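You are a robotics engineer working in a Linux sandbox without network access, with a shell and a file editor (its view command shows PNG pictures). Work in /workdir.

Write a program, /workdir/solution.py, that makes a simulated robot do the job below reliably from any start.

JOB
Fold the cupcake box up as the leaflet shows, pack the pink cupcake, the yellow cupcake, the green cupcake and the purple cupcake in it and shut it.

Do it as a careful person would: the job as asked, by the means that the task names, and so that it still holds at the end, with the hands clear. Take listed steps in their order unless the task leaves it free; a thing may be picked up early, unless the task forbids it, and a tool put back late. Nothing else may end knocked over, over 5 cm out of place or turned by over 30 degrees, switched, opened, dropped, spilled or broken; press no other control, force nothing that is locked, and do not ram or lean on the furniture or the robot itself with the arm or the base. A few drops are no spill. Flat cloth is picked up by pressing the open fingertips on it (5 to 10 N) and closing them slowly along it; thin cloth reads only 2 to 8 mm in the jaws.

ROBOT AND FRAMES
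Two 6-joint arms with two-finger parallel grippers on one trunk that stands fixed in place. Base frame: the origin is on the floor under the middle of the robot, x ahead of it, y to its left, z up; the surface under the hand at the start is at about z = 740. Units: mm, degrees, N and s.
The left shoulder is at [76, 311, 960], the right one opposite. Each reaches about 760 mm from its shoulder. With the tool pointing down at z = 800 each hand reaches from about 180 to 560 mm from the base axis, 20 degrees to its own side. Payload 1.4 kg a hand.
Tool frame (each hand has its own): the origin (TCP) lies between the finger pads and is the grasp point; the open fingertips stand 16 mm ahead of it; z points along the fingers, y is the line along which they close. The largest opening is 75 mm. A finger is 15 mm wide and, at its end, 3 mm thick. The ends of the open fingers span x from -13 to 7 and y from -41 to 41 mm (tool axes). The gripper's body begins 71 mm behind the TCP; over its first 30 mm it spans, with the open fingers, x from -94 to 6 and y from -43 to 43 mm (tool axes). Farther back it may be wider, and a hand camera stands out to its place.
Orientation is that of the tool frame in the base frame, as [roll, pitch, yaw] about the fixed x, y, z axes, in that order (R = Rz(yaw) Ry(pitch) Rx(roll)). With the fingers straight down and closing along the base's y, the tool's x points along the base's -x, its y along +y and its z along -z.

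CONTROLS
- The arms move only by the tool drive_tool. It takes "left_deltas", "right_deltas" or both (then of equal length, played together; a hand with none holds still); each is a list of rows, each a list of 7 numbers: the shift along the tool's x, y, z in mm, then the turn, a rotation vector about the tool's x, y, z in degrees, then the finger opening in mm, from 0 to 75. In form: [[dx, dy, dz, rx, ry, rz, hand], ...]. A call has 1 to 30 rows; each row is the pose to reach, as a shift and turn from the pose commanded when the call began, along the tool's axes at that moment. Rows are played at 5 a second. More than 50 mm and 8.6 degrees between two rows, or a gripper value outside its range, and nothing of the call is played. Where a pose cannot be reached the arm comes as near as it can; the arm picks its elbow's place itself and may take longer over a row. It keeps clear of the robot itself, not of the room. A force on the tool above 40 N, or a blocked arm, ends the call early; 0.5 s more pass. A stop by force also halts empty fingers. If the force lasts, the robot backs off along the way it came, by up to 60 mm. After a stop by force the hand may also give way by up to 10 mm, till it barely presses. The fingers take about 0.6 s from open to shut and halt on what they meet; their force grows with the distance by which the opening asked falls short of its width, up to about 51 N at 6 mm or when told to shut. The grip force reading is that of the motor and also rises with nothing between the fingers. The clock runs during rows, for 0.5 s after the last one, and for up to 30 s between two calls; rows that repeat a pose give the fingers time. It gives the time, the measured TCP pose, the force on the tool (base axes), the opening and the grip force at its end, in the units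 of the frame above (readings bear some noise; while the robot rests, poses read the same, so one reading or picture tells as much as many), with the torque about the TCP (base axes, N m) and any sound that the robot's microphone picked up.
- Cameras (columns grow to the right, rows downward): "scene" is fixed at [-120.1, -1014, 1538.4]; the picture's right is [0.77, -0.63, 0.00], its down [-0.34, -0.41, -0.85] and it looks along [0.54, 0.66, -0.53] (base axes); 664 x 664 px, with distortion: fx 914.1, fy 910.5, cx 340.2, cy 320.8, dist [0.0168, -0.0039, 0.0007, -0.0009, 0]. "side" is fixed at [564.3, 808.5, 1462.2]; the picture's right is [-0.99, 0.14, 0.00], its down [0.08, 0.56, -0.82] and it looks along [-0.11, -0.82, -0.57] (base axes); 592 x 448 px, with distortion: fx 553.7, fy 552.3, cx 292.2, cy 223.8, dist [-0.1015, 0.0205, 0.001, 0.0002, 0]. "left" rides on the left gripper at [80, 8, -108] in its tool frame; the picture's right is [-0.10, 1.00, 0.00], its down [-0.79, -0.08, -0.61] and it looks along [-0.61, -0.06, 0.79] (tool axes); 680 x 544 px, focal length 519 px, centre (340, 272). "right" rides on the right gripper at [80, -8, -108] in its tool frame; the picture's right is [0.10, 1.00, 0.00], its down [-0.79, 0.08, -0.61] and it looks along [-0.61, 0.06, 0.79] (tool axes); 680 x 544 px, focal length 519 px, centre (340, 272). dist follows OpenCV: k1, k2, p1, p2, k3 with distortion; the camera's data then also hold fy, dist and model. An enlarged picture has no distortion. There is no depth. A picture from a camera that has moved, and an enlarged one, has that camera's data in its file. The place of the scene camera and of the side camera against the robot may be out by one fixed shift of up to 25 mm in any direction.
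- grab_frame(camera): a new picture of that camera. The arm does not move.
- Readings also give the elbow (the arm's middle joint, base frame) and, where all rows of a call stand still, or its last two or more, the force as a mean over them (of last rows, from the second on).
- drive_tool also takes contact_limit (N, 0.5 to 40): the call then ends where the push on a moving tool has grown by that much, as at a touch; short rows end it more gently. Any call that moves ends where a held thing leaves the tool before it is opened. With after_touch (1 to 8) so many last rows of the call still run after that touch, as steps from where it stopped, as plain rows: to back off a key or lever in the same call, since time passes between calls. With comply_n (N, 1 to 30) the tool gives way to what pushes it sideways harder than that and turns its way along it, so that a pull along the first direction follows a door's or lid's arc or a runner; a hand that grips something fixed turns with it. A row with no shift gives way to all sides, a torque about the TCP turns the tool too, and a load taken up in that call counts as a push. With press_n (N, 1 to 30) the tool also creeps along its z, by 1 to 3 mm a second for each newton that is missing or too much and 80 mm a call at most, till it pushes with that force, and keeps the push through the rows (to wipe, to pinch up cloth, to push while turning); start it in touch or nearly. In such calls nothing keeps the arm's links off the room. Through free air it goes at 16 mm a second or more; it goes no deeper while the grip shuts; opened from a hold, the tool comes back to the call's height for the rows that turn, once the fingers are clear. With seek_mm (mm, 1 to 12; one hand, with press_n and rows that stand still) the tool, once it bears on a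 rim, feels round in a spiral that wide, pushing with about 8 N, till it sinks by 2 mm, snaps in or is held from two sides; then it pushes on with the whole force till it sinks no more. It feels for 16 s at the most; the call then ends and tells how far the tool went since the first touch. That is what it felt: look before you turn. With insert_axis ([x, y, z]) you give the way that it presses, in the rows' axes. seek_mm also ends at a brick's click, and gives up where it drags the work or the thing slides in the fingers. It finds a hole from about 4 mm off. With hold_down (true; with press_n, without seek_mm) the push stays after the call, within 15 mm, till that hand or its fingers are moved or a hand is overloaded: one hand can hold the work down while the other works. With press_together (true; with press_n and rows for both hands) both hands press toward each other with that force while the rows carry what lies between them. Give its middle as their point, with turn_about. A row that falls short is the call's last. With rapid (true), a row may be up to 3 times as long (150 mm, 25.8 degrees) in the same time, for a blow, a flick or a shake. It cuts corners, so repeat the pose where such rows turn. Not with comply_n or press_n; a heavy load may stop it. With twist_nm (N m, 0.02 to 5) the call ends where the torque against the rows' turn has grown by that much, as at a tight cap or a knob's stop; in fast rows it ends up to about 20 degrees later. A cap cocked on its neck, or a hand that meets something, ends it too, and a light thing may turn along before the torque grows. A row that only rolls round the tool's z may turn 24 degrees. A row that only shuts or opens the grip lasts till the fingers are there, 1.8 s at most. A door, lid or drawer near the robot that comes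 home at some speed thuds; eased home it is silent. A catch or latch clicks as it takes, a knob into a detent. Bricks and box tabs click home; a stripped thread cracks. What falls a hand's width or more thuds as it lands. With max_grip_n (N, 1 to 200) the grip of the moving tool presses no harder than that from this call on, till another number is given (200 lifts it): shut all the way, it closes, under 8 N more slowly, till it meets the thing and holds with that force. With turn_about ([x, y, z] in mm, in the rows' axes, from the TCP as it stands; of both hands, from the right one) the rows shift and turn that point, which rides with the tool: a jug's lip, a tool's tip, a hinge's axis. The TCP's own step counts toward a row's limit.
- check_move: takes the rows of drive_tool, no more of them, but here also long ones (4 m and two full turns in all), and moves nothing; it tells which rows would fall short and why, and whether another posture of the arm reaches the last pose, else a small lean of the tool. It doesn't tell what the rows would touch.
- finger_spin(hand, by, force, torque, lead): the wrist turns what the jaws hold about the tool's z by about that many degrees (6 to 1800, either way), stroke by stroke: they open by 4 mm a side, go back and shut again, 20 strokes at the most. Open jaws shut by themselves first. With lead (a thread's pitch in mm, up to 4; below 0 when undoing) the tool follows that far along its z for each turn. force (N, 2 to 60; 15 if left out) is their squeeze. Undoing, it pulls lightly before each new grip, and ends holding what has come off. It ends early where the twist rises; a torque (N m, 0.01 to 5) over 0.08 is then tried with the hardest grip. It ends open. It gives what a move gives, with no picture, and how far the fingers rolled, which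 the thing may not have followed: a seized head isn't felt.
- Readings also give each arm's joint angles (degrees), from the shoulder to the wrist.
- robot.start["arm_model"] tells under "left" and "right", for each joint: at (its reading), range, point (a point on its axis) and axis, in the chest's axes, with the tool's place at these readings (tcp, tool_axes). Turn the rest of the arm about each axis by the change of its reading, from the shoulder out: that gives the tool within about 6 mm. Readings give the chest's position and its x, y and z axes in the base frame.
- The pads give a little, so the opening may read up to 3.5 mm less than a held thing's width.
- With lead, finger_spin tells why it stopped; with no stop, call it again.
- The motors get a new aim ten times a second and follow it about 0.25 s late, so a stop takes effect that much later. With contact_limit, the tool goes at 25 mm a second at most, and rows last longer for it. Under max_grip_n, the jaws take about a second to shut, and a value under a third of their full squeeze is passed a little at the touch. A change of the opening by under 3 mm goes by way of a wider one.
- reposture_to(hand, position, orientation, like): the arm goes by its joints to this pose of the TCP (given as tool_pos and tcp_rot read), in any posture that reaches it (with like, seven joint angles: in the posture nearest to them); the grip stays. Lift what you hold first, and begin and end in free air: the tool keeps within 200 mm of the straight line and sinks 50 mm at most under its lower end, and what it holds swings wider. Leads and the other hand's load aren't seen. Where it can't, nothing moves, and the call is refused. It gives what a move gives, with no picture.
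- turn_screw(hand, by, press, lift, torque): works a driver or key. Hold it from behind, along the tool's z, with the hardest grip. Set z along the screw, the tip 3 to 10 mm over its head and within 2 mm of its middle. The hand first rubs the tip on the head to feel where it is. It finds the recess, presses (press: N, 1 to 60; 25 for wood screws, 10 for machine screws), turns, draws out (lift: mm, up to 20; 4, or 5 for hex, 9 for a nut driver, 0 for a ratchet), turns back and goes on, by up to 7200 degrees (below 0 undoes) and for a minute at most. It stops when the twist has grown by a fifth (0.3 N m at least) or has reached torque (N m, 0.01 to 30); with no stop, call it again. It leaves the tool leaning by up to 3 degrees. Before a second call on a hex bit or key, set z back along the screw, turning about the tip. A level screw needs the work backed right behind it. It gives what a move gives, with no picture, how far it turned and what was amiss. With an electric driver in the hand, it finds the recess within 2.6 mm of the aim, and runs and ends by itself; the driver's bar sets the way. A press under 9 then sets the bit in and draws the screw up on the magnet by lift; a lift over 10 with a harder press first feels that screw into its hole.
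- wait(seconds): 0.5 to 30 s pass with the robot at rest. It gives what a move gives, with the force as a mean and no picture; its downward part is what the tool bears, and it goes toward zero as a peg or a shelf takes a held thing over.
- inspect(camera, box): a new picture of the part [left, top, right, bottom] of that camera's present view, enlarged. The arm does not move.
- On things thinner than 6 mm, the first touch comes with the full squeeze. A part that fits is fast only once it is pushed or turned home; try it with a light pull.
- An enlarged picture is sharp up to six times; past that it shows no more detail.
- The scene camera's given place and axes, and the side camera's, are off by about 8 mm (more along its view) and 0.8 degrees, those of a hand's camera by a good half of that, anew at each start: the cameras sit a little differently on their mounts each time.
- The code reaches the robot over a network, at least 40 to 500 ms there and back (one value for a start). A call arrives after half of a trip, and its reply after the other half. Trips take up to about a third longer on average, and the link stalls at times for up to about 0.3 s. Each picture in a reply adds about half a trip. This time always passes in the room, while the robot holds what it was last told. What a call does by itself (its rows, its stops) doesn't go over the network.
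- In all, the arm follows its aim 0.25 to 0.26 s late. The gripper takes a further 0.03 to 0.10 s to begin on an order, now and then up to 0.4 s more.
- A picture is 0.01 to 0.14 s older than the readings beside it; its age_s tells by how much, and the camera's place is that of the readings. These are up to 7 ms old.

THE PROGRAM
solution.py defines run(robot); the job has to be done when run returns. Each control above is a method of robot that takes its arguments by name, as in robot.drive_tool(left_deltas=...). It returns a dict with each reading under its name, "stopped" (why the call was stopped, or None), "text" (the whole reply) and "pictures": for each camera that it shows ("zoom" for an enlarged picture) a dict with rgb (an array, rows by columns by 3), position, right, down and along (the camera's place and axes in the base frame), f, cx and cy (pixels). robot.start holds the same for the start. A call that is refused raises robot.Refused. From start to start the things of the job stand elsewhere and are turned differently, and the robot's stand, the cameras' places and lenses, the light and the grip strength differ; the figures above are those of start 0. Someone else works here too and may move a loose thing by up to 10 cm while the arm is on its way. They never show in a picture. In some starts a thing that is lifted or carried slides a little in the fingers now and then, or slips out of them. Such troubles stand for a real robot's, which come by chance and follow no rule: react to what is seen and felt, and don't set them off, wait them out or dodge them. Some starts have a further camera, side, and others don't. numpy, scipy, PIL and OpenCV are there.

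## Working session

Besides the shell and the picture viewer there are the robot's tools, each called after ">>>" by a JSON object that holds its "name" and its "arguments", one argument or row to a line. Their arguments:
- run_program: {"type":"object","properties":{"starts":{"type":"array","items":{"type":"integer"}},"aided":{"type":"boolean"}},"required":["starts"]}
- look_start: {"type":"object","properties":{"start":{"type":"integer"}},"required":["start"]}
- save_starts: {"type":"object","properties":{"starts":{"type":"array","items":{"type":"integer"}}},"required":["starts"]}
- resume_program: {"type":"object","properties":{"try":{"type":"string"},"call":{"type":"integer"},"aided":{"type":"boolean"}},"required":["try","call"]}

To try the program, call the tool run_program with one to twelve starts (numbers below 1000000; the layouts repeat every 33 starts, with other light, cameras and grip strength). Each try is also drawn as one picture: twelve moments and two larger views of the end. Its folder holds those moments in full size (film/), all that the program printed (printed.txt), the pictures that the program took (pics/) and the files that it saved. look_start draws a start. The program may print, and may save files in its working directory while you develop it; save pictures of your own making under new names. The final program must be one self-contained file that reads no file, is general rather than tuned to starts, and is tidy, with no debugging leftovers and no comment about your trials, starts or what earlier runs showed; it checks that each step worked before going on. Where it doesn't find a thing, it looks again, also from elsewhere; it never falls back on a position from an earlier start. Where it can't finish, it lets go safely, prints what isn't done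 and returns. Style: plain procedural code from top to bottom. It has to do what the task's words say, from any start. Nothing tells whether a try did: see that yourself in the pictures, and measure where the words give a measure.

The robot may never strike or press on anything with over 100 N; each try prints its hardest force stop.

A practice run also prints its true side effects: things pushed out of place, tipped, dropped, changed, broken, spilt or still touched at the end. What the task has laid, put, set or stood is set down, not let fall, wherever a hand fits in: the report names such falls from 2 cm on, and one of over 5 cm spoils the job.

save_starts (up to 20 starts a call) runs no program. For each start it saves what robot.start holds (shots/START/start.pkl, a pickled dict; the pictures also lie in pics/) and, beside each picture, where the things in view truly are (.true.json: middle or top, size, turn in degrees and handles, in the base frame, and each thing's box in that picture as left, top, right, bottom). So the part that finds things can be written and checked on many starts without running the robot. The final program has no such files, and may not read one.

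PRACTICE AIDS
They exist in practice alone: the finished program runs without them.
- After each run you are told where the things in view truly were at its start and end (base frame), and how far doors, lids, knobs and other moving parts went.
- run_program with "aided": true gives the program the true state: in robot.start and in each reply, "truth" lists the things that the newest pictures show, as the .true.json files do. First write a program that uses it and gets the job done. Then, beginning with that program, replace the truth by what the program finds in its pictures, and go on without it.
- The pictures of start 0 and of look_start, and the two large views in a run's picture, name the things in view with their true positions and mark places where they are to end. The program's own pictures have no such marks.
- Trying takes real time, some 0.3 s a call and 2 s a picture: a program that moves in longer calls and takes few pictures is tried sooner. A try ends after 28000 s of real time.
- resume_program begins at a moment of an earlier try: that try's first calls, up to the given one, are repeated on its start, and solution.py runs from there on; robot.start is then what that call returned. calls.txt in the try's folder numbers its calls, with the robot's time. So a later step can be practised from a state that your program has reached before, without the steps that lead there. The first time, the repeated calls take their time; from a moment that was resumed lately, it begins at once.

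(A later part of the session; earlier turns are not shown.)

```bash
cd /workdir; cat dev/h.py; cat src/a_kin.py src/b_box.py
```

```text
# ================= dev harness
import pickle, json, os, time as _time, traceback
np.set_printoptions(precision=1, suppress=True, linewidth=220)
LOG=open('log.txt','w')
def log(*a): print(*a,file=LOG,flush=True)
TH={}; D={'calls':0,'n':0,'real':{}}; PICS=[]
def _upd(r):
    for t in r.get('truth',[]) or []: TH[t['name'].replace('cupcake box ','')]=t
NAMES={'front wall':'front','wall top':'rim','inner wall':'inner','back wall':'back','lid':'lid','lid flap':'flap','right lid wing':'right wing','left lid wing':'left wing'}
SHORT={'front':'F','rim':'T','inner':'I','back':'B','lid':'L','flap':'P'}
def short(k): return SHORT.get(k) or ''.join(w[0] for w in k.split())
def true_angles(): return {NAMES.get(k,k):t['now'] for k,t in TH.items() if 'now' in t}
def true_place(): b=TH['cupcake box']; return np.array([*b['centre'][:2],b['yaw']])
def tstr():
    if 'cupcake box' not in TH: return ''
    b=TH['cupcake box']; a=true_angles(); old=D.get('old',{}); s=''
    key=(*b['centre'],b['yaw'],b['tilt'])
    if key!=old.get('box'): s+='box(%d,%d,%d,%d t%d) '%key
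    for k,v in a.items():
        if abs(v-old.get(k,0))>1.5: s+='%s=%.0f '%(short(k),v); old[k]=v
    for c in FROSTING:
        t=TH.get(c+' cupcake')
        if t and (np.abs(np.subtract(t['centre'],old.get(c,0))).max()>3 or abs(t['tilt']-old.get(c+'t',0))>8): old[c]=t['centre']; old[c+'t']=t['tilt']; s+='%s(%d,%d,%d t%d) '%(c[:2],*t['centre'],t['tilt'])
    old['box']=key; D['old']=old
    return s
class Proxy:
    def __init__(s,r): s.r=r; s.start=r.start; s.Refused=r.Refused; _upd(r.start)
    def __getattr__(s,n):
        f=getattr(s.r,n)
        def g(**k):
            t0=_time.time(); r=f(**k); D['calls']+=1; _upd(r); D['t']=r.get('time',D.get('t',0)); e=D['real'].setdefault(n,[0,0]); e[0]+=1; e[1]+=_time.time()-t0
            if n in('grab_frame','inspect'):
                p=r['pictures'][k['camera'] if n=='grab_frame' else 'zoom']
                PICS.append((k['camera'],{**p,'rgb':cv2.imencode('.jpg',np.ascontiguousarray(p['rgb'][...,::-1]),[1,96])[1]},{h:{a:b for a,b in ARM[h]['reading'].items() if a not in('pictures','truth','text','arm_model')} for h in ARM}))
            if n in('drive_tool','wait'):
                odd=[l for l in r['text'].split('\n') if not l.startswith(('left_','right_','time','chest','stops so far')) and 'joints allow' not in l]
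                if odd: log('   ODD',str(odd)[:200])
            return r
        return g
def nowB(): return BOX.get('W',np.eye(4)) @ place_pose(true_place())
def say(tag,*hands):
    out=[tag,'t%.0f'%D.get('t',0)]; Bi=inverse(nowB()) if 'cupcake box' in TH else np.eye(4)
    for h in hands:
        r=ARM[h]['reading']; out+=[h[0],apply(Bi,tip_of(tool_pose(h))).round(),'e',(Bi[:3,:3]@(tip_of(tool_pose(h))-tip_of(ARM[h]['step'][0]))).round(),'F',(-Bi[:3,:3]@r[h+'_wrist_force']).round(),'w%.0f'%r[h+'_opening']]
    log(*out,tstr())
GLOBALS=('ARM','CAMERAS','CAST','FIXED','BOX','MAP','CAKES','TH','D')
def slim():
    for a in ARM.values(): a['reading']={k:v for k,v in a['reading'].items() if k not in('pictures','truth')}
def mark(name):
    slim(); pickle.dump({g:globals()[g] for g in GLOBALS},open('ck_%s.pkl'%name,'wb')); log('MARK',name,'call',D['calls'],'t%.0f'%D['t'],{k:(v[0],int(v[1])) for k,v in D['real'].items()},'cpu %.0f'%_time.process_time())
def restore(run,name):
    for g,v in pickle.load(open('/workdir/runs/%s/ck_%s.pkl'%(run,name),'rb')).items(): globals()[g].update(v)
def dump(tag,**extra):
    slim(); D['n']+=1
    pickle.dump({'pics':list(PICS),'ARM':{h:{**a,'fingers':None if a['fingers'] is None else np.packbits(a['fingers'])} for h,a in ARM.items()},'CAST':CAST,'FIXED':FIXED,'BOX':BOX,'CAKES':CAKES,'TH':TH,'D':D,**extra},open('%s%03d.pkl'%(tag,D['n']),'wb')); PICS.clear()
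def truth_look(robot):
    if PICS: dump('other')
    box_views(robot); dump('look',before=D.get('before'))
    if TH['cupcake box']['centre'][2]<700 or D['t']-D.get('t0',0)>D.get('limit',1300): raise RuntimeError('cut off')
    take_truth(); say('look n%d c%d'%(D['n'],D['calls']))
real_look=look
def dev_look(robot):
    if PICS: dump('other')
    pre={'place':BOX['place'].copy(),'angles':dict(BOX['angles']),'worked':dict(BOX['worked'])}
    try: real_look(robot)
    finally: dump('look',pre=pre)
    err=''
    if 'cupcake box' in TH:
        B=nowB(); e=BOX['place']-[B[0,3],B[1,3],bearing(B[:3,0])]; e[2]=wrap(e[2]); ta=true_angles()
        err='E%s '%e.round()*bool(np.abs(e*[1,1,3]).max()>5)+''.join('%s~%.0f(%.0f) '%(short(k),BOX['angles'][k],ta[k]) for k in CREASES if k in ta and k not in BOX['held'] and abs(BOX['angles'][k]-ta[k])>3.5)
        if TH['cupcake box']['centre'][2]<700: raise RuntimeError('cut off')
    if D['t']-D.get('t0',0)>D.get('limit',1700): raise RuntimeError('cut off')
    say('look n%d c%d %s'%(D['n'],D['calls'],err))
def take_truth():
    B=nowB(); BOX['place']=np.array([B[0,3],B[1,3],bearing(B[:3,0])]); BOX['angles'].update(true_angles()); D['before']=(BOX['place'].copy(),dict(BOX['angles']))
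def at_look(robot,run,n):
    restore(run,'0'); d=pickle.load(open('/workdir/runs/%s/look%03d.pkl'%(run,n),'rb'))
    for a in d['ARM'].values():
        if a['fingers'] is not None: a['fingers']=np.unpackbits(a['fingers']).reshape(544,680)>0
    for g in GLOBALS: globals()[g].update(d.get(g,{}))
    CAKES.clear(); CAKES.update(d['CAKES'])
    BOX['worked']={}; [a.setdefault('adrift',False) for a in ARM.values()]; D['t0']=D['t']; robot=Proxy(robot); _upd(robot.start); return robot
def zoom(robot,name,point,r=45,cams=('scene','side')):
    for c in cams:
        v=grab(robot,c) if c in ARM else enlarge(robot,c,point+r*np.vstack([np.eye(3),-np.eye(3)]))
        if v is not None: cv2.imwrite('z_%s_%s.jpg'%(name,c),np.clip(v['rgb'][...,::-1],0,255))
def go(robot,first=0,last=99,run=None,name=None):
    robot=Proxy(robot)
    if run: restore(run,name or str(first-1)); _upd(robot.start)
    else: start_arms(robot)
    try:
        for i,(what,f) in list(enumerate(STAGES))[first:last+1]:
            D['t0']=D.get('t',0); f(robot)
            if i==0:
                dump('survey')
                if TH:
                    BOX['W']=place_pose(BOX['place'])@inverse(place_pose(true_place())); log('place',BOX['place'],'true',true_place(),{c[:2]:(CAKES[c]-apply(BOX['W'],TH[c+' cupcake']['centre']))[:2].round().tolist() for c in CAKES if c+' cupcake' in TH})
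                for h in SIDE: log(h,ARM[h]['offsets'],ARM[h]['base'][:3,3])
            mark(str(i))
    except Trouble as e: log('FAILED',what,e); say('end','left','right'); mark('end')
    except Exception: log(traceback.format_exc())
import math
import re

import cv2
import numpy as np
from scipy import ndimage
from scipy.optimize import least_squares
from scipy.spatial.transform import Rotation

TABLE_Z = 740.0
X, Y, UP = np.eye(3)
SIDE = {"left": 1.0, "right": -1.0}
OTHER = {"left": "right", "right": "left"}


# ---------------------------------------------------------------- poses

def unit(v):
    v = np.asarray(v, float)
    return v / np.linalg.norm(v)


def rot(vector):
    """Rotation matrix of a rotation vector given in degrees."""
    return cv2.Rodrigues(np.radians(np.asarray(vector, float)))[0]


def rot_vector(R):
    return np.degrees(Rotation.from_matrix(R).as_rotvec())


def pose(R, p):
    T = np.zeros(np.shape(R)[:-2] + (4, 4))
    T[..., :3, :3], T[..., :3, 3], T[..., 3, 3] = R, p, 1.0
    return T


def shift(d):
    return pose(np.eye(3), d)


def turn(point, vector):
    """The turn by a rotation vector about an axis through the point."""
    R = rot(vector)
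    return pose(R, np.asarray(point, float) - R @ np.asarray(point, float))


def inverse(T):
    return pose(T[:3, :3].T, -T[:3, :3].T @ T[:3, 3])


def apply(T, points):
    return np.asarray(points, float) @ T[:3, :3].T + T[:3, 3]


def between(A, B, t):
    return pose(A[:3, :3] @ rot(t * rot_vector(A[:3, :3].T @ B[:3, :3])), A[:3, 3] * (1 - t) + B[:3, 3] * t)


def wrap(angle):
    return (angle + 180.0) % 360.0 - 180.0


def sin(angle):
    return math.sin(math.radians(angle))


def cos(angle):
    return math.cos(math.radians(angle))


def heading(angle):
    return X * cos(angle) + Y * sin(angle)


def bearing(v):
    return math.degrees(math.atan2(v[1], v[0]))


def tool(tip, along, camera):
    """The tool pose with the fingertips at tip, pointing along, and the camera on the given side."""
    z = unit(along)
    x = unit(np.asarray(camera, float) - z * (z @ camera))
    return pose(np.stack([x, np.cross(z, x), z], 1), np.asarray(tip, float) - 16.0 * z)


def tip_of(T):
    return T[..., :3, 3] + 16.0 * T[..., :3, 2]


# ---------------------------------------------------------------- the arms' geometry

LOW = np.array([-148.0, -88.0, 2.0, -88.0, 2.0, -118.0])
HIGH = np.array([173.0, 118.0, 175.0, 88.0, 178.0, 118.0])


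def shoulder(hand):
    return np.array([60.0, 300.0 * SIDE[hand], 960.0])


def joint_angles(hand, T):
    """Joint angles (elbow up) for a tool pose or an array of them; the elbow is straight where out of reach."""
    s = SIDE[hand]
    x, z = T[..., :3, 0], T[..., :3, 2]
    w = T[..., :3, 3] - 166.2 * z - 44.2 * x - shoulder(hand)
    azimuth = np.arctan2(w[..., 1], w[..., 0])
    radial = np.stack([np.cos(azimuth), np.sin(azimuth), 0 * azimuth], -1)
    pitch = np.arctan2((z * radial).sum(-1), z[..., 2]) % (2 * np.pi)
    r = np.hypot(w[..., 0], w[..., 1]) - 20.0 - 74.0 * np.sin(pitch)
    h = w[..., 2] - 74.0 * np.cos(pitch)
    elbow = np.arccos(np.clip((r * r + h * h - 264.0 ** 2 - 252.2 ** 2) / (2 * 264.0 * 252.2), -1, 1))
    lean = np.arctan2(r, h) - np.arctan2(252.2 * np.sin(elbow), 264.0 + 252.2 * np.cos(elbow))
    elbow = elbow + np.radians(13.75)
    swing = np.arcsin(np.clip((z * np.cross(UP, radial)).sum(-1), -1, 1))
    x0 = np.cos(pitch)[..., None] * radial - np.sin(pitch)[..., None] * UP
    roll = np.arctan2((x * np.cross(z, x0)).sum(-1), (x * x0).sum(-1))
    return np.degrees(np.stack([-s * azimuth, lean, elbow, pitch - lean - elbow, s * swing + np.pi / 2, -s * roll], -1))


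def chain(hand, q):
    """The tool pose for joint angles (or an array of them), with a point on each joint's axis and the axes."""
    s = SIDE[hand]
    q = np.moveaxis(np.radians(q), -1, 0)[..., None]
    radial = X * np.cos(q[0]) - s * Y * np.sin(q[0])
    lateral = Y * np.cos(q[0]) + s * X * np.sin(q[0])

    def leaning(angle):
        return radial * np.sin(angle) + UP * np.cos(angle)

    pitch, swing, roll = q[1] + q[2] + q[3], s * (q[4] - np.pi / 2), -s * q[5]
    root = shoulder(hand) + 20.0 * radial
    elbow = root + 264.0 * leaning(q[1])
    wrist = elbow + 252.2 * leaning(q[1] + q[2] - np.radians(13.75))
    swivel = wrist + 74.0 * leaning(pitch)
    x0 = leaning(pitch + np.pi / 2)
    y0 = lateral * np.cos(swing) - leaning(pitch) * np.sin(swing)
    z = leaning(pitch) * np.cos(swing) + lateral * np.sin(swing)
    x = x0 * np.cos(roll) + y0 * np.sin(roll)
    y = y0 * np.cos(roll) - x0 * np.sin(roll)
    return (pose(np.stack([x, y, z], -1), swivel + 166.2 * z + 44.2 * x),
            np.stack([root - 20.0 * radial, root, elbow, wrist, swivel, swivel], -2),
            np.stack([0 * z - s * UP, lateral, lateral, lateral, -s * x0, -s * z], -2))


# ---------------------------------------------------------------- the box

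CARD = 3.0


def box_panels():
    """Each panel's parent, a point of its crease, the way out from the crease and its outline, as it lies flat."""
    def symmetric(half):
        return half + [(-x, y) for x, y in half[::-1]]

    panels = {
        "base": (None, (0, 0), X, symmetric([(76.5, -81.5), (76.5, 81.5)])),
        "front": ("base", (0, -81.5), -Y, symmetric([(74.1, -134.7), (74.1, -81.5)])),
        "rim": ("front", (0, -134.7), -Y, symmetric([(74.1, -141.4), (74.1, -134.7)])),
        "inner": ("rim", (0, -141.4), -Y, symmetric([(24, -193.7), (26, -196.7), (58, -196.7), (60, -193.7),
                                                     (71.2, -193.7), (74.1, -141.4)])),
        "back": ("base", (0, 81.5), Y, symmetric([(74.1, 81.5), (74.1, 134.8)])),
        "lid": ("back", (0, 134.8), Y, symmetric([(72, 134.8), (72, 288)])),
        "flap": ("lid", (0, 288), Y, symmetric([(67.8, 288), (55.9, 333.5)]))}
    ear = [(80, 78), (128.1, 78), (128.1, 119), (118.3, 138.7), (80, 138.7)]
    wing = [(72, 140.8), (82, 143.2), (91, 149.4), (99.6, 159.2), (108.2, 172), (117.5, 190), (117.5, 264), (72, 282)]
    for name, s in (("right", 1), ("left", -1)):
        def mirrored(outline, t=1):
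            return [(s * x, t * y) for x, y in outline][::s * t]

        panels[name + " side"] = ("base", (s * 76.5, 0), s * X, mirrored([(76.5, -78), (130, -78), (130, 78), (76.5, 78)]))
        panels[name + " front ear"] = (name + " side", (s * 104, -78), -Y, mirrored(ear, -1))
        panels[name + " back ear"] = (name + " side", (s * 104, 78), Y, mirrored(ear))
        panels[name + " wing"] = ("lid", (s * 72, 227), s * X, mirrored(wing))
    return {name: {"parent": parent, "crease": np.array([*point, CARD / 2]), "out": out, "axis": np.cross(out, UP),
                   "outline": np.array([(x, y, CARD / 2) for x, y in outline])}
            for name, (parent, point, out, outline) in panels.items()}


PANELS = box_panels()
CREASES = [name for name in PANELS if name != "base"]
SIDES, WINGS, EARS = ([name for name in CREASES if name.endswith(kind)] for kind in ("side", "wing", "ear"))


def place_pose(place):
    """The pose of the box's base for a place (x, y, turn) on the table."""
    return pose(rot(UP * place[2]), [place[0], place[1], TABLE_Z])


def folded(name, angles):
    """The pose that takes a panel from lying flat to where these crease angles put it."""
    panel = PANELS[name]
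    if panel["parent"] is None:
        return np.eye(4)
    return folded(panel["parent"], angles) @ turn(panel["crease"], panel["axis"] * angles.get(name, 0.0))
```

```bash
cd /workdir; cat src/c_arm.py src/f_job.py
```

```text
# ---------------------------------------------------------------- moving the arms

STIFFNESS = np.array([80.0, 80.0, 80.0, 10.0, 10.0, 10.0])  # N m per radian
OPEN = 75.0
NO_FORCE = np.zeros(3)
ROLLS = np.array([rot(UP * angle) for angle in range(-120, 121, 20)])
ARM = {}
CAMERAS = {}  # the first picture of each camera


class Trouble(Exception):
    """A step did not go as it should."""


def step(T, opening, force=NO_FORCE, finger=0.0):
    """A tool pose and opening, with the force to exert at the tips' middle or (finger +-1) at one tip."""
    return T, float(opening), np.asarray(force, float), float(finger)


def moved(B, steps):
    return [step(B @ T, opening, B[:3, :3] @ force, finger) for T, opening, force, finger in steps]


def read_pose(reading, hand):
    R = Rotation.from_euler("xyz", reading[hand + "_tcp_rot"], degrees=True).as_matrix()
    return pose(R, reading[hand + "_tool_pos"])


def camera_pose(picture):
    return pose(np.stack([picture["right"], picture["down"], picture["along"]], 1), picture["position"])


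def start_arms(robot):
    CAMERAS.update(robot.start["pictures"])
    for hand in SIDE:
        T = read_pose(robot.start, hand)
        mount = inverse(T) @ camera_pose(CAMERAS[hand])
        ARM[hand] = {"aim": T, "step": step(T, OPEN), "reading": robot.start, "offsets": np.zeros(6),
                     "base": np.eye(4), "given mount": mount, "mount": mount, "fingers": None, "watches": None, "adrift": False}


def joints_at(hand, T):
    return joint_angles(hand, inverse(ARM[hand]["base"]) @ T)


def corrected(hand, T):
    """The true pose for a pose as it is read."""
    return ARM[hand]["base"] @ chain(hand, joint_angles(hand, T) + ARM[hand]["offsets"])[0]


# Balls (tool x, y, z) that cover the camera and the gripper, and the radii of these and of the arm's balls.
HULL = np.array([[88.0, 0.0, -118.0], [-44.0, 0.0, -115.0], [-80.0, 55.0, -80.0], [-80.0, -55.0, -80.0],
                 [-5.0, 35.0, -80.0], [-5.0, -35.0, -80.0], [-12.0, 0.0, -40.0]])
RADII = np.array([28.0, 42.0, 20.0, 20.0, 16.0, 16.0, 22.0, 58.0, 42.0, 48.0, 36.0, 42.0, 58.0, 42.0])


def arm_balls(hand, q):
    """The middles of the balls that cover an arm, from the hand to the shoulder."""
    T, points, axes = chain(hand, q)
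    root, elbow, wrist, swivel = (points[..., i, :] for i in range(1, 5))
    knee = elbow * 0.75 + wrist * 0.25 + np.cross(wrist - elbow, axes[..., 2, :]) * 0.18
    links = [swivel + 38.0 * SIDE[hand] * axes[..., 4, :], swivel, wrist * 1.05 - elbow * 0.05, (wrist + knee) / 2,
             knee, elbow, elbow * 0.6 + root * 0.4]
    hull = HULL @ np.swapaxes(T[..., :3, :3], -1, -2) + T[..., None, :3, 3]
    return np.concatenate([hull, np.stack(links, -2)], -2)


def joint_margin(hand, q):
    """How far joint angles are from their limits (degrees), and the arm from the robot's shoulder plate (in 2 mm)."""
    balls = arm_balls(hand, q)[..., :10, :]
    plate = np.hypot(np.maximum(balls[..., 0] - 165.0, 0.0), np.maximum(balls[..., 2] - 920.0, 0.0)) - RADII[:10]
    return np.minimum(np.minimum(q - LOW, HIGH - q).min(-1), np.minimum(q[..., 2] - 26.0, plate.min(-1)) / 2)


def reach_margin(hand, T):
    q = joints_at(hand, T)
    return np.minimum(joint_margin(hand, q), (arm_balls(hand, q)[..., 2] - RADII - TABLE_Z).min(-1))


def arms_gap(left, right):
    """The least distance between the arms, for two sets of their balls."""
    distances = np.linalg.norm(left.reshape(-1, len(RADII), 1, 1, 3) - right.reshape(-1, len(RADII), 3), axis=-1)
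    return (distances - RADII[:, None, None] - RADII).min()


def tool_pose(hand):
    return corrected(hand, read_pose(ARM[hand]["reading"], hand))


def jaw_gap(hand):
    return ARM[hand]["reading"][hand + "_opening"]


def give(hand, target):
    """How far each joint gives way under the force of a step (or of arrays of steps)."""
    T, opening, force, finger = target
    T, points, axes = chain(hand, joints_at(hand, T))
    contact = tip_of(T) + T[..., :3, 1] * np.asarray(finger * opening / 2)[..., None]
    return np.degrees((np.cross(axes, contact[..., None, :] - points) * force[..., None, :]).sum(-1) / 1000.0 / STIFFNESS)


def aim_for(hand, target):
    """The pose to command: the joints are springs, so a force is asked for by aiming beyond the contact."""
    return chain(hand, joints_at(hand, target[0]) + give(hand, target) - ARM[hand]["offsets"])[0]


def blend(a, b, t):
    return step(between(a[0], b[0], t), *(u * (1 - t) + v * t for u, v in zip(a[1:], b[1:])))


def stay_clear(robot, hand, others):
    """Swings a hand that only watches further out, if it is in the way of these poses of the other."""
    if ARM[hand]["watches"] is not None:
        balls = arm_balls(hand, joint_angles(hand, ARM[hand]["aim"]))
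        if arms_gap(balls, arm_balls(OTHER[hand], joint_angles(OTHER[hand], others))) < 50.0:
            spot = np.array([140.0, 540.0 * SIDE[hand], 1000.0])
            travel(robot, hand, step(tool(spot, -UP, shoulder(hand) - spot), OPEN))
            ARM[hand]["watches"] = spot


def rows_for(plans, pace):
    """The aim and the step of each hand, row by row; pace 1 is as fast as rows may go."""
    rows = [{hand: (ARM[hand]["aim"], ARM[hand]["step"]) for hand in plans}]
    for targets in zip(*plans.values()):
        last = rows[-1]
        moves = [inverse(last[hand][0]) @ aim_for(hand, target) for hand, target in zip(plans, targets)]
        size = max(max(np.linalg.norm(D[:3, 3]) / 42.0, np.linalg.norm(rot_vector(D[:3, :3])) / 7.2) for D in moves)
        count = math.ceil(max(size, 0.01) / pace)
        for i in range(count):
            steps = {hand: blend(last[hand][1], target, (i + 1) / count) for hand, target in zip(plans, targets)}
            rows.append({hand: (aim_for(hand, steps[hand]), steps[hand]) for hand in plans})
    return rows


def play(robot, rows, options):
    """Plays rows in one call. Returns why it was cut short, or None."""
    for hand in rows[0]:
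        deltas = [(inverse(ARM[hand]["aim"]) @ row[hand][0], row[hand][1][1]) for row in rows]
        options = {**options, hand + "_deltas": [[*D[:3, 3].tolist(), *rot_vector(D[:3, :3]).tolist(), opening] for D, opening in deltas]}
        ARM[hand]["aim"], ARM[hand]["step"] = rows[-1][hand]
        ARM[hand]["watches"] = None
    try:
        reading = robot.drive_tool(**options)
    except robot.Refused as refusal:
        reading = {**robot.wait(seconds=0.5), "stopped": str(refusal)}
    for arm in ARM.values():
        arm["reading"] = reading
    BOX["clicks"] += reading["text"].count("click")
    return reading["stopped"] or ("it fell short" if "would meet" in reading["text"] or "out of reach" in reading["text"] else None)


def drive_together(robot, plans, pace=1.0, rest=0, slips=0, **options):
    """Takes each hand through its steps, with rest rows at the end.

    Card that is only pushed may slip off a finger, which stops the call: the hands go on after so many such stops."""
    rows = rows_for(plans, pace)
    rows += [rows[-1]] * rest
    for hand in plans:
        stay_clear(robot, OTHER[hand], np.array([row[hand][0] for row in rows]))
    for first in range(1, len(rows), 24):
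        why = play(robot, rows[first:first + 24], options)
        if why:
            busy = {hand: arm["step"] for hand, arm in ARM.items() if arm["watches"] is None}
            for hand, arm in ARM.items():
                arm["aim"], arm["step"], arm["adrift"] = read_pose(arm["reading"], hand), step(tool_pose(hand), arm["step"][1]), True
            slip = re.search(r"row (\d+).*left the tool", why)
            if not (slip and slips):
                raise Trouble("an arm was held up: " + why)
            rows = rows[first + int(slip[1]) - 1:]; say("slip", *busy)
            plans = {hand: [row[hand][1] if hand in row else busy[hand] for row in rows] for hand in busy}
            return drive_together(robot, plans, pace, 0, slips - 1, **options)


def drive(robot, hand, steps, pace=1.0, rest=0, **options):
    drive_together(robot, {hand: steps}, pace, rest, **options)


def arrive(robot, hand):
    """Waits till a hand has come to rest; an arm that stretches far is slow to get there."""
    for _ in range(5):
        before = tip_of(tool_pose(hand))
        drive(robot, hand, [ARM[hand]["step"]], rest=1)
        if np.linalg.norm(tip_of(tool_pose(hand)) - before) < 2.0:
            return


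def raised(hand, T, height):
    """The pose with its tips at least this high, turned as far as the joints' limits demand."""
    for _ in range(3):
        T = shift(UP * max(0.0, TABLE_Z + height - tip_of(T)[2])) @ T
        T = ARM[hand]["base"] @ chain(hand, np.clip(joints_at(hand, T), LOW + [6, 6, 26, 6, 6, 6], HIGH - 6.0))[0]
    return T


def route(hand, start, end, height):
    """Poses from start up to a height, across by the joints, and to above end."""
    a, b = (joints_at(hand, raised(hand, T, height)) for T in (start, end))
    count = max(1, math.ceil(np.abs(b - a).max() / 20.0))
    return [raised(hand, ARM[hand]["base"] @ chain(hand, a + (b - a) * i / count)[0], height) for i in range(count + 1)]


def travel(robot, hand, target):
    T, opening = ARM[hand]["step"][:2]
    poses = route(hand, T, target[0], max(120.0, box_points(BOX["angles"])[:, 2].max() + 45.0))
    drive(robot, hand, [step(poses[0], opening)] + [step(P, target[1]) for P in poses[1:]] + [target])


def aimed(hand, eye, target):
    """Tool poses whose camera stands at the eye and sees the target just above the gap between the fingers."""
    along = unit(target - eye)
    right = unit(np.cross(X + UP, along))
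    return pose(np.stack([right, np.cross(along, right), along], 1) @ ROLLS @ rot(-X * 14.0), eye) @ inverse(ARM[hand]["mount"])


def parked(hand, target, shunned=()):
    """A high pose on the hand's own side that looks at the target and hides little around it from the fixed cameras.

    Its camera keeps away from the shunned places."""
    poses = np.vstack([aimed(hand, np.array([x, y * SIDE[hand], z]), target)
                       for x in (210.0, 280.0, 350.0, 420.0, 490.0) for y in (320.0, 400.0, 480.0, 560.0) for z in (1060.0, 1120.0, 1180.0)])
    poses = poses[np.argsort(-reach_margin(hand, poses))[:200]]
    balls, tips = arm_balls(hand, joints_at(hand, poses)), tip_of(poses)
    merit = 40.0 * np.minimum(reach_margin(hand, poses), 6.0) + 0.5 * tips[:, 2] + 3.5 * np.minimum(tips[:, 2], TABLE_Z + 270.0)
    merit += 1.5 * np.minimum(tips[:, 1] * SIDE[hand], 340.0)
    around = target + [[x, y, 0.0] for x in (-140.0, -50.0, 50.0, 140.0) for y in (-140.0, -50.0, 50.0, 140.0)]
    for camera in CAMERAS.keys() - ARM.keys():
        sights = np.array([unit(CAMERAS[camera]["position"] - point) for point in around])
        gaps = np.linalg.norm(np.cross(balls[:, :, None] - around, sights), axis=-1) - RADII[:, None]
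        merit += 5.0 * gaps.min(1).clip(-10.0, 40.0).mean(-1)
    for eye in shunned:
        merit += 2.0 * np.linalg.norm((poses @ ARM[hand]["mount"])[:, :3, 3] - eye, axis=1).clip(max=200.0)
    return raised(hand, poses[merit.argmax()], 0.0)


def anchor(robot, hand):
    """After a stop the commanded pose is known only roughly: commands it anew, with the hand in free air."""
    arm, T = ARM[hand], ARM[hand]["aim"]
    try:
        reading = robot.reposture_to(hand=hand, position=T[:3, 3].tolist(), like=list(arm["reading"][hand + "_joint angles"]),
                                     orientation=Rotation.from_matrix(T[:3, :3]).as_euler("xyz", degrees=True).tolist())
    except robot.Refused as refusal:
        print("The %s arm keeps its pose:" % hand, refusal)
    else:
        arm["reading"], arm["adrift"] = reading, False; say("anchor", hand)


def park(robot, hand, target=None, shunned=()):
    """Takes a hand out of the way, where it looks at the target, or else at the box."""
    if target is None:
        target = apply(place_pose(BOX["place"]), box_points(BOX["angles"]).mean(0))
    if shunned or ARM[hand]["watches"] is None or np.linalg.norm(ARM[hand]["watches"] - target) > 70.0:
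        travel(robot, hand, step(parked(hand, target, shunned), OPEN))
        ARM[hand]["watches"] = target
    if ARM[hand]["adrift"]:
        anchor(robot, hand)


# ---------------------------------------------------------------- the first look round

def calibration_poses(hand, place, count=6):
    """Poses, far apart in the joints, from which a hand's camera sees much of the blank's outline."""
    B = place_pose(place)
    outline = apply(B, np.vstack([points for name, (points, _) in EDGES.items() if name not in ("base", "back", "lid")]))[::5]
    poses = np.vstack([viewpoints(hand, apply(B, [0, y, 0]), d) for y in (-120, 0, 120, 240) for d in (300, 380, 480)])
    tips, balls = tip_of(poses), arm_balls(hand, joints_at(hand, poses))
    poses = poses[(tips[:, 2] > TABLE_Z + 110) & (tips[:, 1] * SIDE[hand] > -160) & (tips[:, 0] > 225) & (room_around(balls).min(-1) > 30.0)]
    C = poses @ ARM[hand]["mount"]
    local = np.einsum("nji,nkj->nki", C[:, :3, :3], outline[None] - C[:, None, :3, 3])
    u, v = (np.abs(local[..., 0]) / np.maximum(local[..., 2], 1.0), local[..., 1] / np.maximum(local[..., 2], 1.0))
    shown = (u < 0.61) & (v > -0.49) & (v < 0.24) & ~((v > -0.19) & (u > 0.22) & (u < 0.52 + v))
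    merit = np.minimum(shown.mean(1), 0.6) - (tip_of(poses)[:, 2] - TABLE_Z) / 1000.0
    poses = poses[np.argsort(-merit)[:(merit > merit.max() - 0.2).sum()]]
    q, chosen = joint_angles(hand, poses), [0]
    while len(chosen) < count:
        chosen.append(int(np.linalg.norm((q[:, None] - q[chosen]) * [1, 1, 1, 1, 1, 0.5], axis=-1).min(1).argmax()))
    return poses[sorted(chosen, key=lambda i: q[i, 5])]


def sight_blank(view, place):
    """The camera's pose in the blank's frame, or None if the blank does not fit this view."""
    found = find_blank([view], place, 110.0, place[2] + np.arange(-10, 11, 2))[0]
    fitted = dict(view)
    return inverse(place_pose(found)) @ fitted["C"] if fit_camera(fitted, found) else None


def spot_blank(robot):
    """Finds the flat blank, from other places if the first views do not show it. Returns the views."""
    views = []
    for target in (BOX["place"][:2], (450, -300), (450, 200), (600, 0)):
        for hand in SIDE:
            park(robot, hand, np.array([*target, TABLE_Z], float))
        views += [grab(robot, camera) for camera in CAMERAS]
        BOX["place"], fit = find_blank(views)
        log("blank", BOX["place"], "%.2f" % fit)
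        if fit > 0.45:
            return views
    raise Trouble("the flat box is not to be seen")


def survey(robot):
    """Finds the blank, the table and the cupcakes, and uses the blank to learn how the arms and cameras truly stand."""
    BOX["place"], BOX["angles"] = WORK * [1, 1, 0], dict.fromkeys(CREASES, 0.0)
    first = [view_of(picture, camera) for camera, picture in CAMERAS.items() if camera not in ARM]
    for _ in range(3):
        views = spot_blank(robot)
        map_table(first + views, BOX["place"])
        sightings, tips = {}, {}
        for hand in SIDE:
            own = []
            for T in calibration_poses(hand, BOX["place"]):
                try:
                    travel(robot, hand, step(T, OPEN))
                except Trouble as trouble:
                    print("While looking round,", trouble)
                own.append(grab(robot, hand))
            park(robot, hand)
            ARM[hand]["fingers"], tips[hand] = find_fingers(own)
            views += own
            for view in views:
                if view["camera"] == hand and tips[hand] is not None:
                    view["seen"] &= ~ARM[hand]["fingers"]
            sightings[hand] = [(view, C) for view in own for C in [sight_blank(view, BOX["place"])] if C is not None]
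        log("sightings", [len(own) for own in sightings.values()])
        fixed = [view for view in views if view["camera"] not in ARM]
        again = [grab(robot, view["camera"]) for view in first]
        if way_length(find_blank(fixed)[0], find_blank(again)[0]) < 25.0 and min(map(len, sightings.values())) >= 3:
            break
    else:
        raise Trouble("the cameras could not be matched to the flat box")
    BOX["place"] = calibrate(sightings, tips, BOX["place"])
    for camera in {view["camera"] for view in first}:
        view = enlarge(robot, camera, surroundings(60.0))
        C = view and sight_blank(view, BOX["place"])
        log(camera, C is not None)
        if C is not None:
            FIXED[camera] = place_pose(BOX["place"]) @ C @ inverse(view["given"])
    views += first + again
    for view in views:
        view["C"] = true_camera(view["camera"], view["given"])
    map_table(views, BOX["place"])
    for colour in FROSTING:
        spot = find_cake(views, colour)
        if spot is None:
            spot_cake(robot, colour)
        else:
            CAKES[colour] = spot
    map_table(views, BOX["place"])


# ---------------------------------------------------------------- the job

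TILT = 55.0
UNDER_TRAY = [(x, y, 0) for x in (-70, 70) for y in (-90, 75)]
UPRIGHT = 87.0  # a side wall that leans out more holds its ears too high for the front wall to roll over them


def let_go(robot):
    """Opens each hand that is at work and draws it back along its fingers."""
    for hand in SIDE:
        if ARM[hand]["watches"] is None:
            T, opening = tool_pose(hand), min(OPEN, jaw_gap(hand) + 20.0)
            try:
                drive(robot, hand, [step(T, opening)], rest=3, max_grip_n=200)
                drive(robot, hand, [step(raised(hand, T @ shift(-UP * 60.0), 0.0), opening)], 0.3)
            except Trouble as trouble:
                print("While letting go,", trouble)


def persist(robot, tries, done, act, *arguments):
    """Acts, and looks at the result, till it is as it should be."""
    BOX["shunned"] = []
    for _ in range(tries):
        if done():
            return
        try:
            act(robot, *arguments)
        except Trouble as trouble:
            print("Trying again:", trouble); log("TROUBLE", trouble); say("state", "left", "right")
            BOX["shunned"].append(BOX["goal"])
            doubt_all()
            let_go(robot)
        look(robot)
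    if not done():
        raise Trouble("it did not work in %d tries" % tries)


def bring(robot, make, *arguments, resting=((-60, 0, 0), (60, 0, 0)), then=(), states=(), suits=()):
    """Moves the box to where a task, and if it can be those that follow it, are easy. Returns the task."""
    log("==", make.__name__, arguments, "t%.0f" % D.get("t", 0))
    for _ in range(4):
        task = make(*arguments); began = _time.time()
        needs = [off_the_robot(box_state(), *states)]
        way = best_place([*then, task], np.array(resting), [*needs, *suits])[1]
        if way is None and (then or suits):
            way = best_place([task], np.array(resting), needs)[1]
        log("   place", BOX["place"].round(), "->", way is not None and np.round(way).tolist(), "%.1fs" % (_time.time() - began))
        if way is None:
            raise Trouble("there is no room to work on the box")
        BOX["goal"] = way[-1] if way else BOX["place"]
        for goal in way:
            carry(robot, goal, 5.0)
        task = make(*arguments)
        if not way or best_way([stacked(motions) for motions in task], place_pose(BOX["place"]), SIDE)[0] > 2.0:
            return task
    raise Trouble("the box does not go where it should")


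def across(name, *distances):
    return [PANELS[name]["crease"] + PANELS[name]["out"] * distance for distance in distances]


def at_angle(angle, make, name, *arguments):
    """The task as it will be when this panel stands at the angle."""
    now, BOX["angles"][name] = BOX["angles"][name], angle
    task = make(name, *arguments)
    BOX["angles"][name] = now
    return task


def raise_flap(robot, name):
    """The next step in standing a flap up: its crease is broken, then it is folded up, then it is folded over."""
    angle, top = BOX["angles"][name], 95.0 if name == "flap" else 104.0
    missed, BOX["forked"] = BOX["forked"] == name and angle < 16.0, None
    if angle < 9.0 or missed:
        by_wall = bool(walls_to_hold())
        task = bring(robot, tilt_task if by_wall else lever_task, name, TILT, resting=across(name, 0, 30),
                     then=[at_angle(18.0, fold_task, name, top)], states=tipped(name, TILT))
        perform(robot, task, 2.0, 0.5 if by_wall else 0.25, early=by_wall)
        expect(name, 18.0)
    elif angle < 45.0:
        task, BOX["forked"] = bring(robot, fold_task, name, top, resting=across(name, -10, 10)), name
        perform(robot, task, 0.0 if name == "flap" else 5.0, feel=angle < 25.0)
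        expect(name, 44.0 if name == "flap" else 58.0)
    else:
        over = 155.0 if name in SIDES and name not in BOX["squeezed"] else 172.0
        perform(robot, bring(robot, squeeze_task, name, over, resting=across(name, -45, 0)), 10.0, 0.3)
        BOX["squeezed"].append(name)
        expect(name, rest_after(over) + 4.0)


def turn_ear(robot, name):
    perform(robot, bring(robot, ear_task, name, 155.0), 10.0)
    expect(name, 92.0)


def roll_front(robot):
    """The next step in closing the front: its crease is broken, it is rolled over the ears, and its tabs are pressed home."""
    angles = BOX["angles"]
    if angles["front"] < 5.0:
        perform(robot, bring(robot, tilt_task, "front", 32.0, resting=across("front", 0, 30), states=tipped("front", 32.0)), 2.0, early=True)
        expect("front", 14.0)
    elif angles["front"] < 75.0:
        perform(robot, bring(robot, roll_task), 0.0, 0.3, feel=angles["front"] < 15.0)
        for name, angle in (("front", 90.0), ("rim", 75.0), ("inner", 105.0)):
            expect(name, angle)
    elif BOX.pop("unseated", False):
        perform(robot, bring(robot, seat_task))
    else:
        perform(robot, bring(robot, rim_task, -76.0, 25.0), 1.0)
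        BOX["latched"], BOX["unseated"] = BOX["clicks"] > 0, True
        for name in ("front", "rim", "inner"):
            expect(name, 90.0)
        if BOX["latched"]:
            BOX["held"] = {"front", "rim", "inner", "left front ear", "right front ear"}
            BOX["angles"].update(dict.fromkeys(BOX["held"], 90.0))


def ready_lid(robot):
    """The next step in easing the lid: the back wall's crease is broken, and then the lid's."""
    if BOX["angles"]["back"] < 8.0:
        perform(robot, bring(robot, raise_task, 50.0, states=[box_state(back=25.0), box_state(back=50.0)]), 2.0)
        expect("back", 15.0)
    else:
        perform(robot, bring(robot, bend_task, states=[box_state(back=angle) for angle in (25.0, 40.0, 55.0)]), 3.0, 0.3)
        expect("back", 41.0)
        expect("lid", 10.0)


def pack_next(robot):
    """Puts the first cupcake that is not yet packed into a free place in the tray, or a later one that is in its way."""
    slots = apply(place_pose(BOX["place"]), SLOTS)
    gaps = np.linalg.norm((slots[:, None] - list(CAKES.values()))[..., :2], axis=-1).min(1)
    goal = slots[gaps.clip(max=44.0).argmax()]
    left_out = [colour for colour in FROSTING if not packed(colour)]
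    transfer(robot, max(left_out, key=lambda colour: min(-1.5, best_transfer(CAKES[colour], goal, other_cakes(colour))[0])), goal)


def close_lid(robot):
    if BOX["angles"]["lid"] < 80.0:
        BOX["pressed"] = False
        shut_lid(robot, bring(robot, shut_task, resting=UNDER_TRAY))
        for name, angle in (("back", 88.0), ("lid", 92.0), ("flap", 86.0)):
            expect(name, angle)
    else:
        perform(robot, bring(robot, rim_task, -71.0, 8.0), 1.0)
        BOX["pressed"] = True


def move_aside(robot, colour):
    spot = spot_aside(colour); log("aside", colour, CAKES[colour], spot)
    if spot is not None:
        transfer(robot, colour, spot)
    BOX["aside"].add(colour)


def make_room(robot):
    for colour in sorted(CAKES, key=lambda colour: -CAKES[colour][1]):
        try:
            persist(robot, 3, lambda: colour in BOX["aside"], move_aside, colour)
        except Trouble as trouble:
            print("The %s cupcake stays where it is:" % colour, trouble); log("TROUBLE stays", colour)


def stands(name, best, least):
    """Whether a panel is at the best angle or, if squeezing it again and again does not get it there, at the least."""
    return BOX["angles"][name] >= max(least, best - max(0, BOX["squeezed"].count(name) - 2))


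def leaning_sides():
    """The side walls that are not yet upright; one that has been may sag a little."""
    BOX["upright"] |= {name for name in SIDES if stands(name, UPRIGHT, UPRIGHT - 3.0)}
    return [name for name in SIDES if name not in BOX["upright"] or BOX["angles"][name] < UPRIGHT - 4.0]


def raise_side(robot):
    """The next step in standing the side walls up: one is raised far enough to lift the box by, then the other is done."""
    low, high = sorted(SIDES, key=BOX["angles"].get)
    if BOX["angles"][high] < 9.0:
        name = max(SIDES, key=lambda name: best_place([lever_task(name, TILT)], np.array(across(name, 0, 30)), [off_the_robot(*tipped(name, TILT))])[0])
    elif BOX["angles"][low] < 45.0:
        name = high if BOX["angles"][high] < 45.0 else low
    else:
        name = min(leaning_sides(), key=lambda name: cost_of(squeeze_task(name, 155.0)))
    raise_flap(robot, name)


def fold_sides(robot):
    persist(robot, 22, lambda: not leaning_sides(), raise_side)


def fold_ears(robot):
    ears = list(EARS)
    while ears:
        ears.sort(key=lambda name: cost_of(ear_task(name, 155.0)))
        name = ears.pop(0)
        persist(robot, 6, lambda: BOX["angles"][name] >= 85.0, turn_ear, name)


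def fold_front(robot):
    persist(robot, 8, lambda: BOX.get("latched"), roll_front)


def work_on_lid(robot):
    """The next step in readying the lid. The wings are folded over last, so that nothing bends them back again."""
    angles = BOX["angles"]
    flat = [name for name in WINGS if angles[name] < 45.0]
    leaning = [name for name in WINGS if not stands(name, 92.5 if angles["back"] < 8.0 else 89.5, 89.5)]
    ears = [name for name in EARS if "back" in name and angles[name] < 82.0 and angles["back"] < 8.0]
    if flat:
        raise_flap(robot, min(flat, key=lambda name: (angles[name] < 9.0, cost_of(tilt_task(name, TILT)))))
    elif angles["flap"] < 35.0:
        raise_flap(robot, "flap")
    elif ears:
        turn_ear(robot, ears[0])
    elif leaning:
        raise_flap(robot, min(leaning, key=lambda name: cost_of(squeeze_task(name, 172.0))))
    else:
        ready_lid(robot)


def fold_lid(robot):
    persist(robot, 24, lambda: BOX["angles"]["back"] > 28.0 and min(map(BOX["angles"].get, WINGS)) >= 89.5, work_on_lid)


def ready_tray(robot):
    bring(robot, shut_task, resting=UNDER_TRAY, suits=[suits_packing])
    BOX["ready"] = True


def pack_cakes(robot):
    persist(robot, 4, lambda: BOX.get("ready"), ready_tray)
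    persist(robot, 10, lambda: all(map(packed, FROSTING)), pack_next)


def shut_box(robot):
    """Shuts the lid. It stays down only if its flap is tucked in behind the front wall."""
    CAKES.clear()
    persist(robot, 5, lambda: BOX.get("pressed") and BOX["angles"]["lid"] > 80.0, close_lid)


STAGES = [("find the box and the cupcakes", survey), ("make room", make_room), ("fold the sides up", fold_sides),
          ("turn the ears in", fold_ears), ("roll the front wall", fold_front), ("fold the lid's wings and flap", fold_lid),
          ("pack the cupcakes", pack_cakes), ("shut the box", shut_box)]
```

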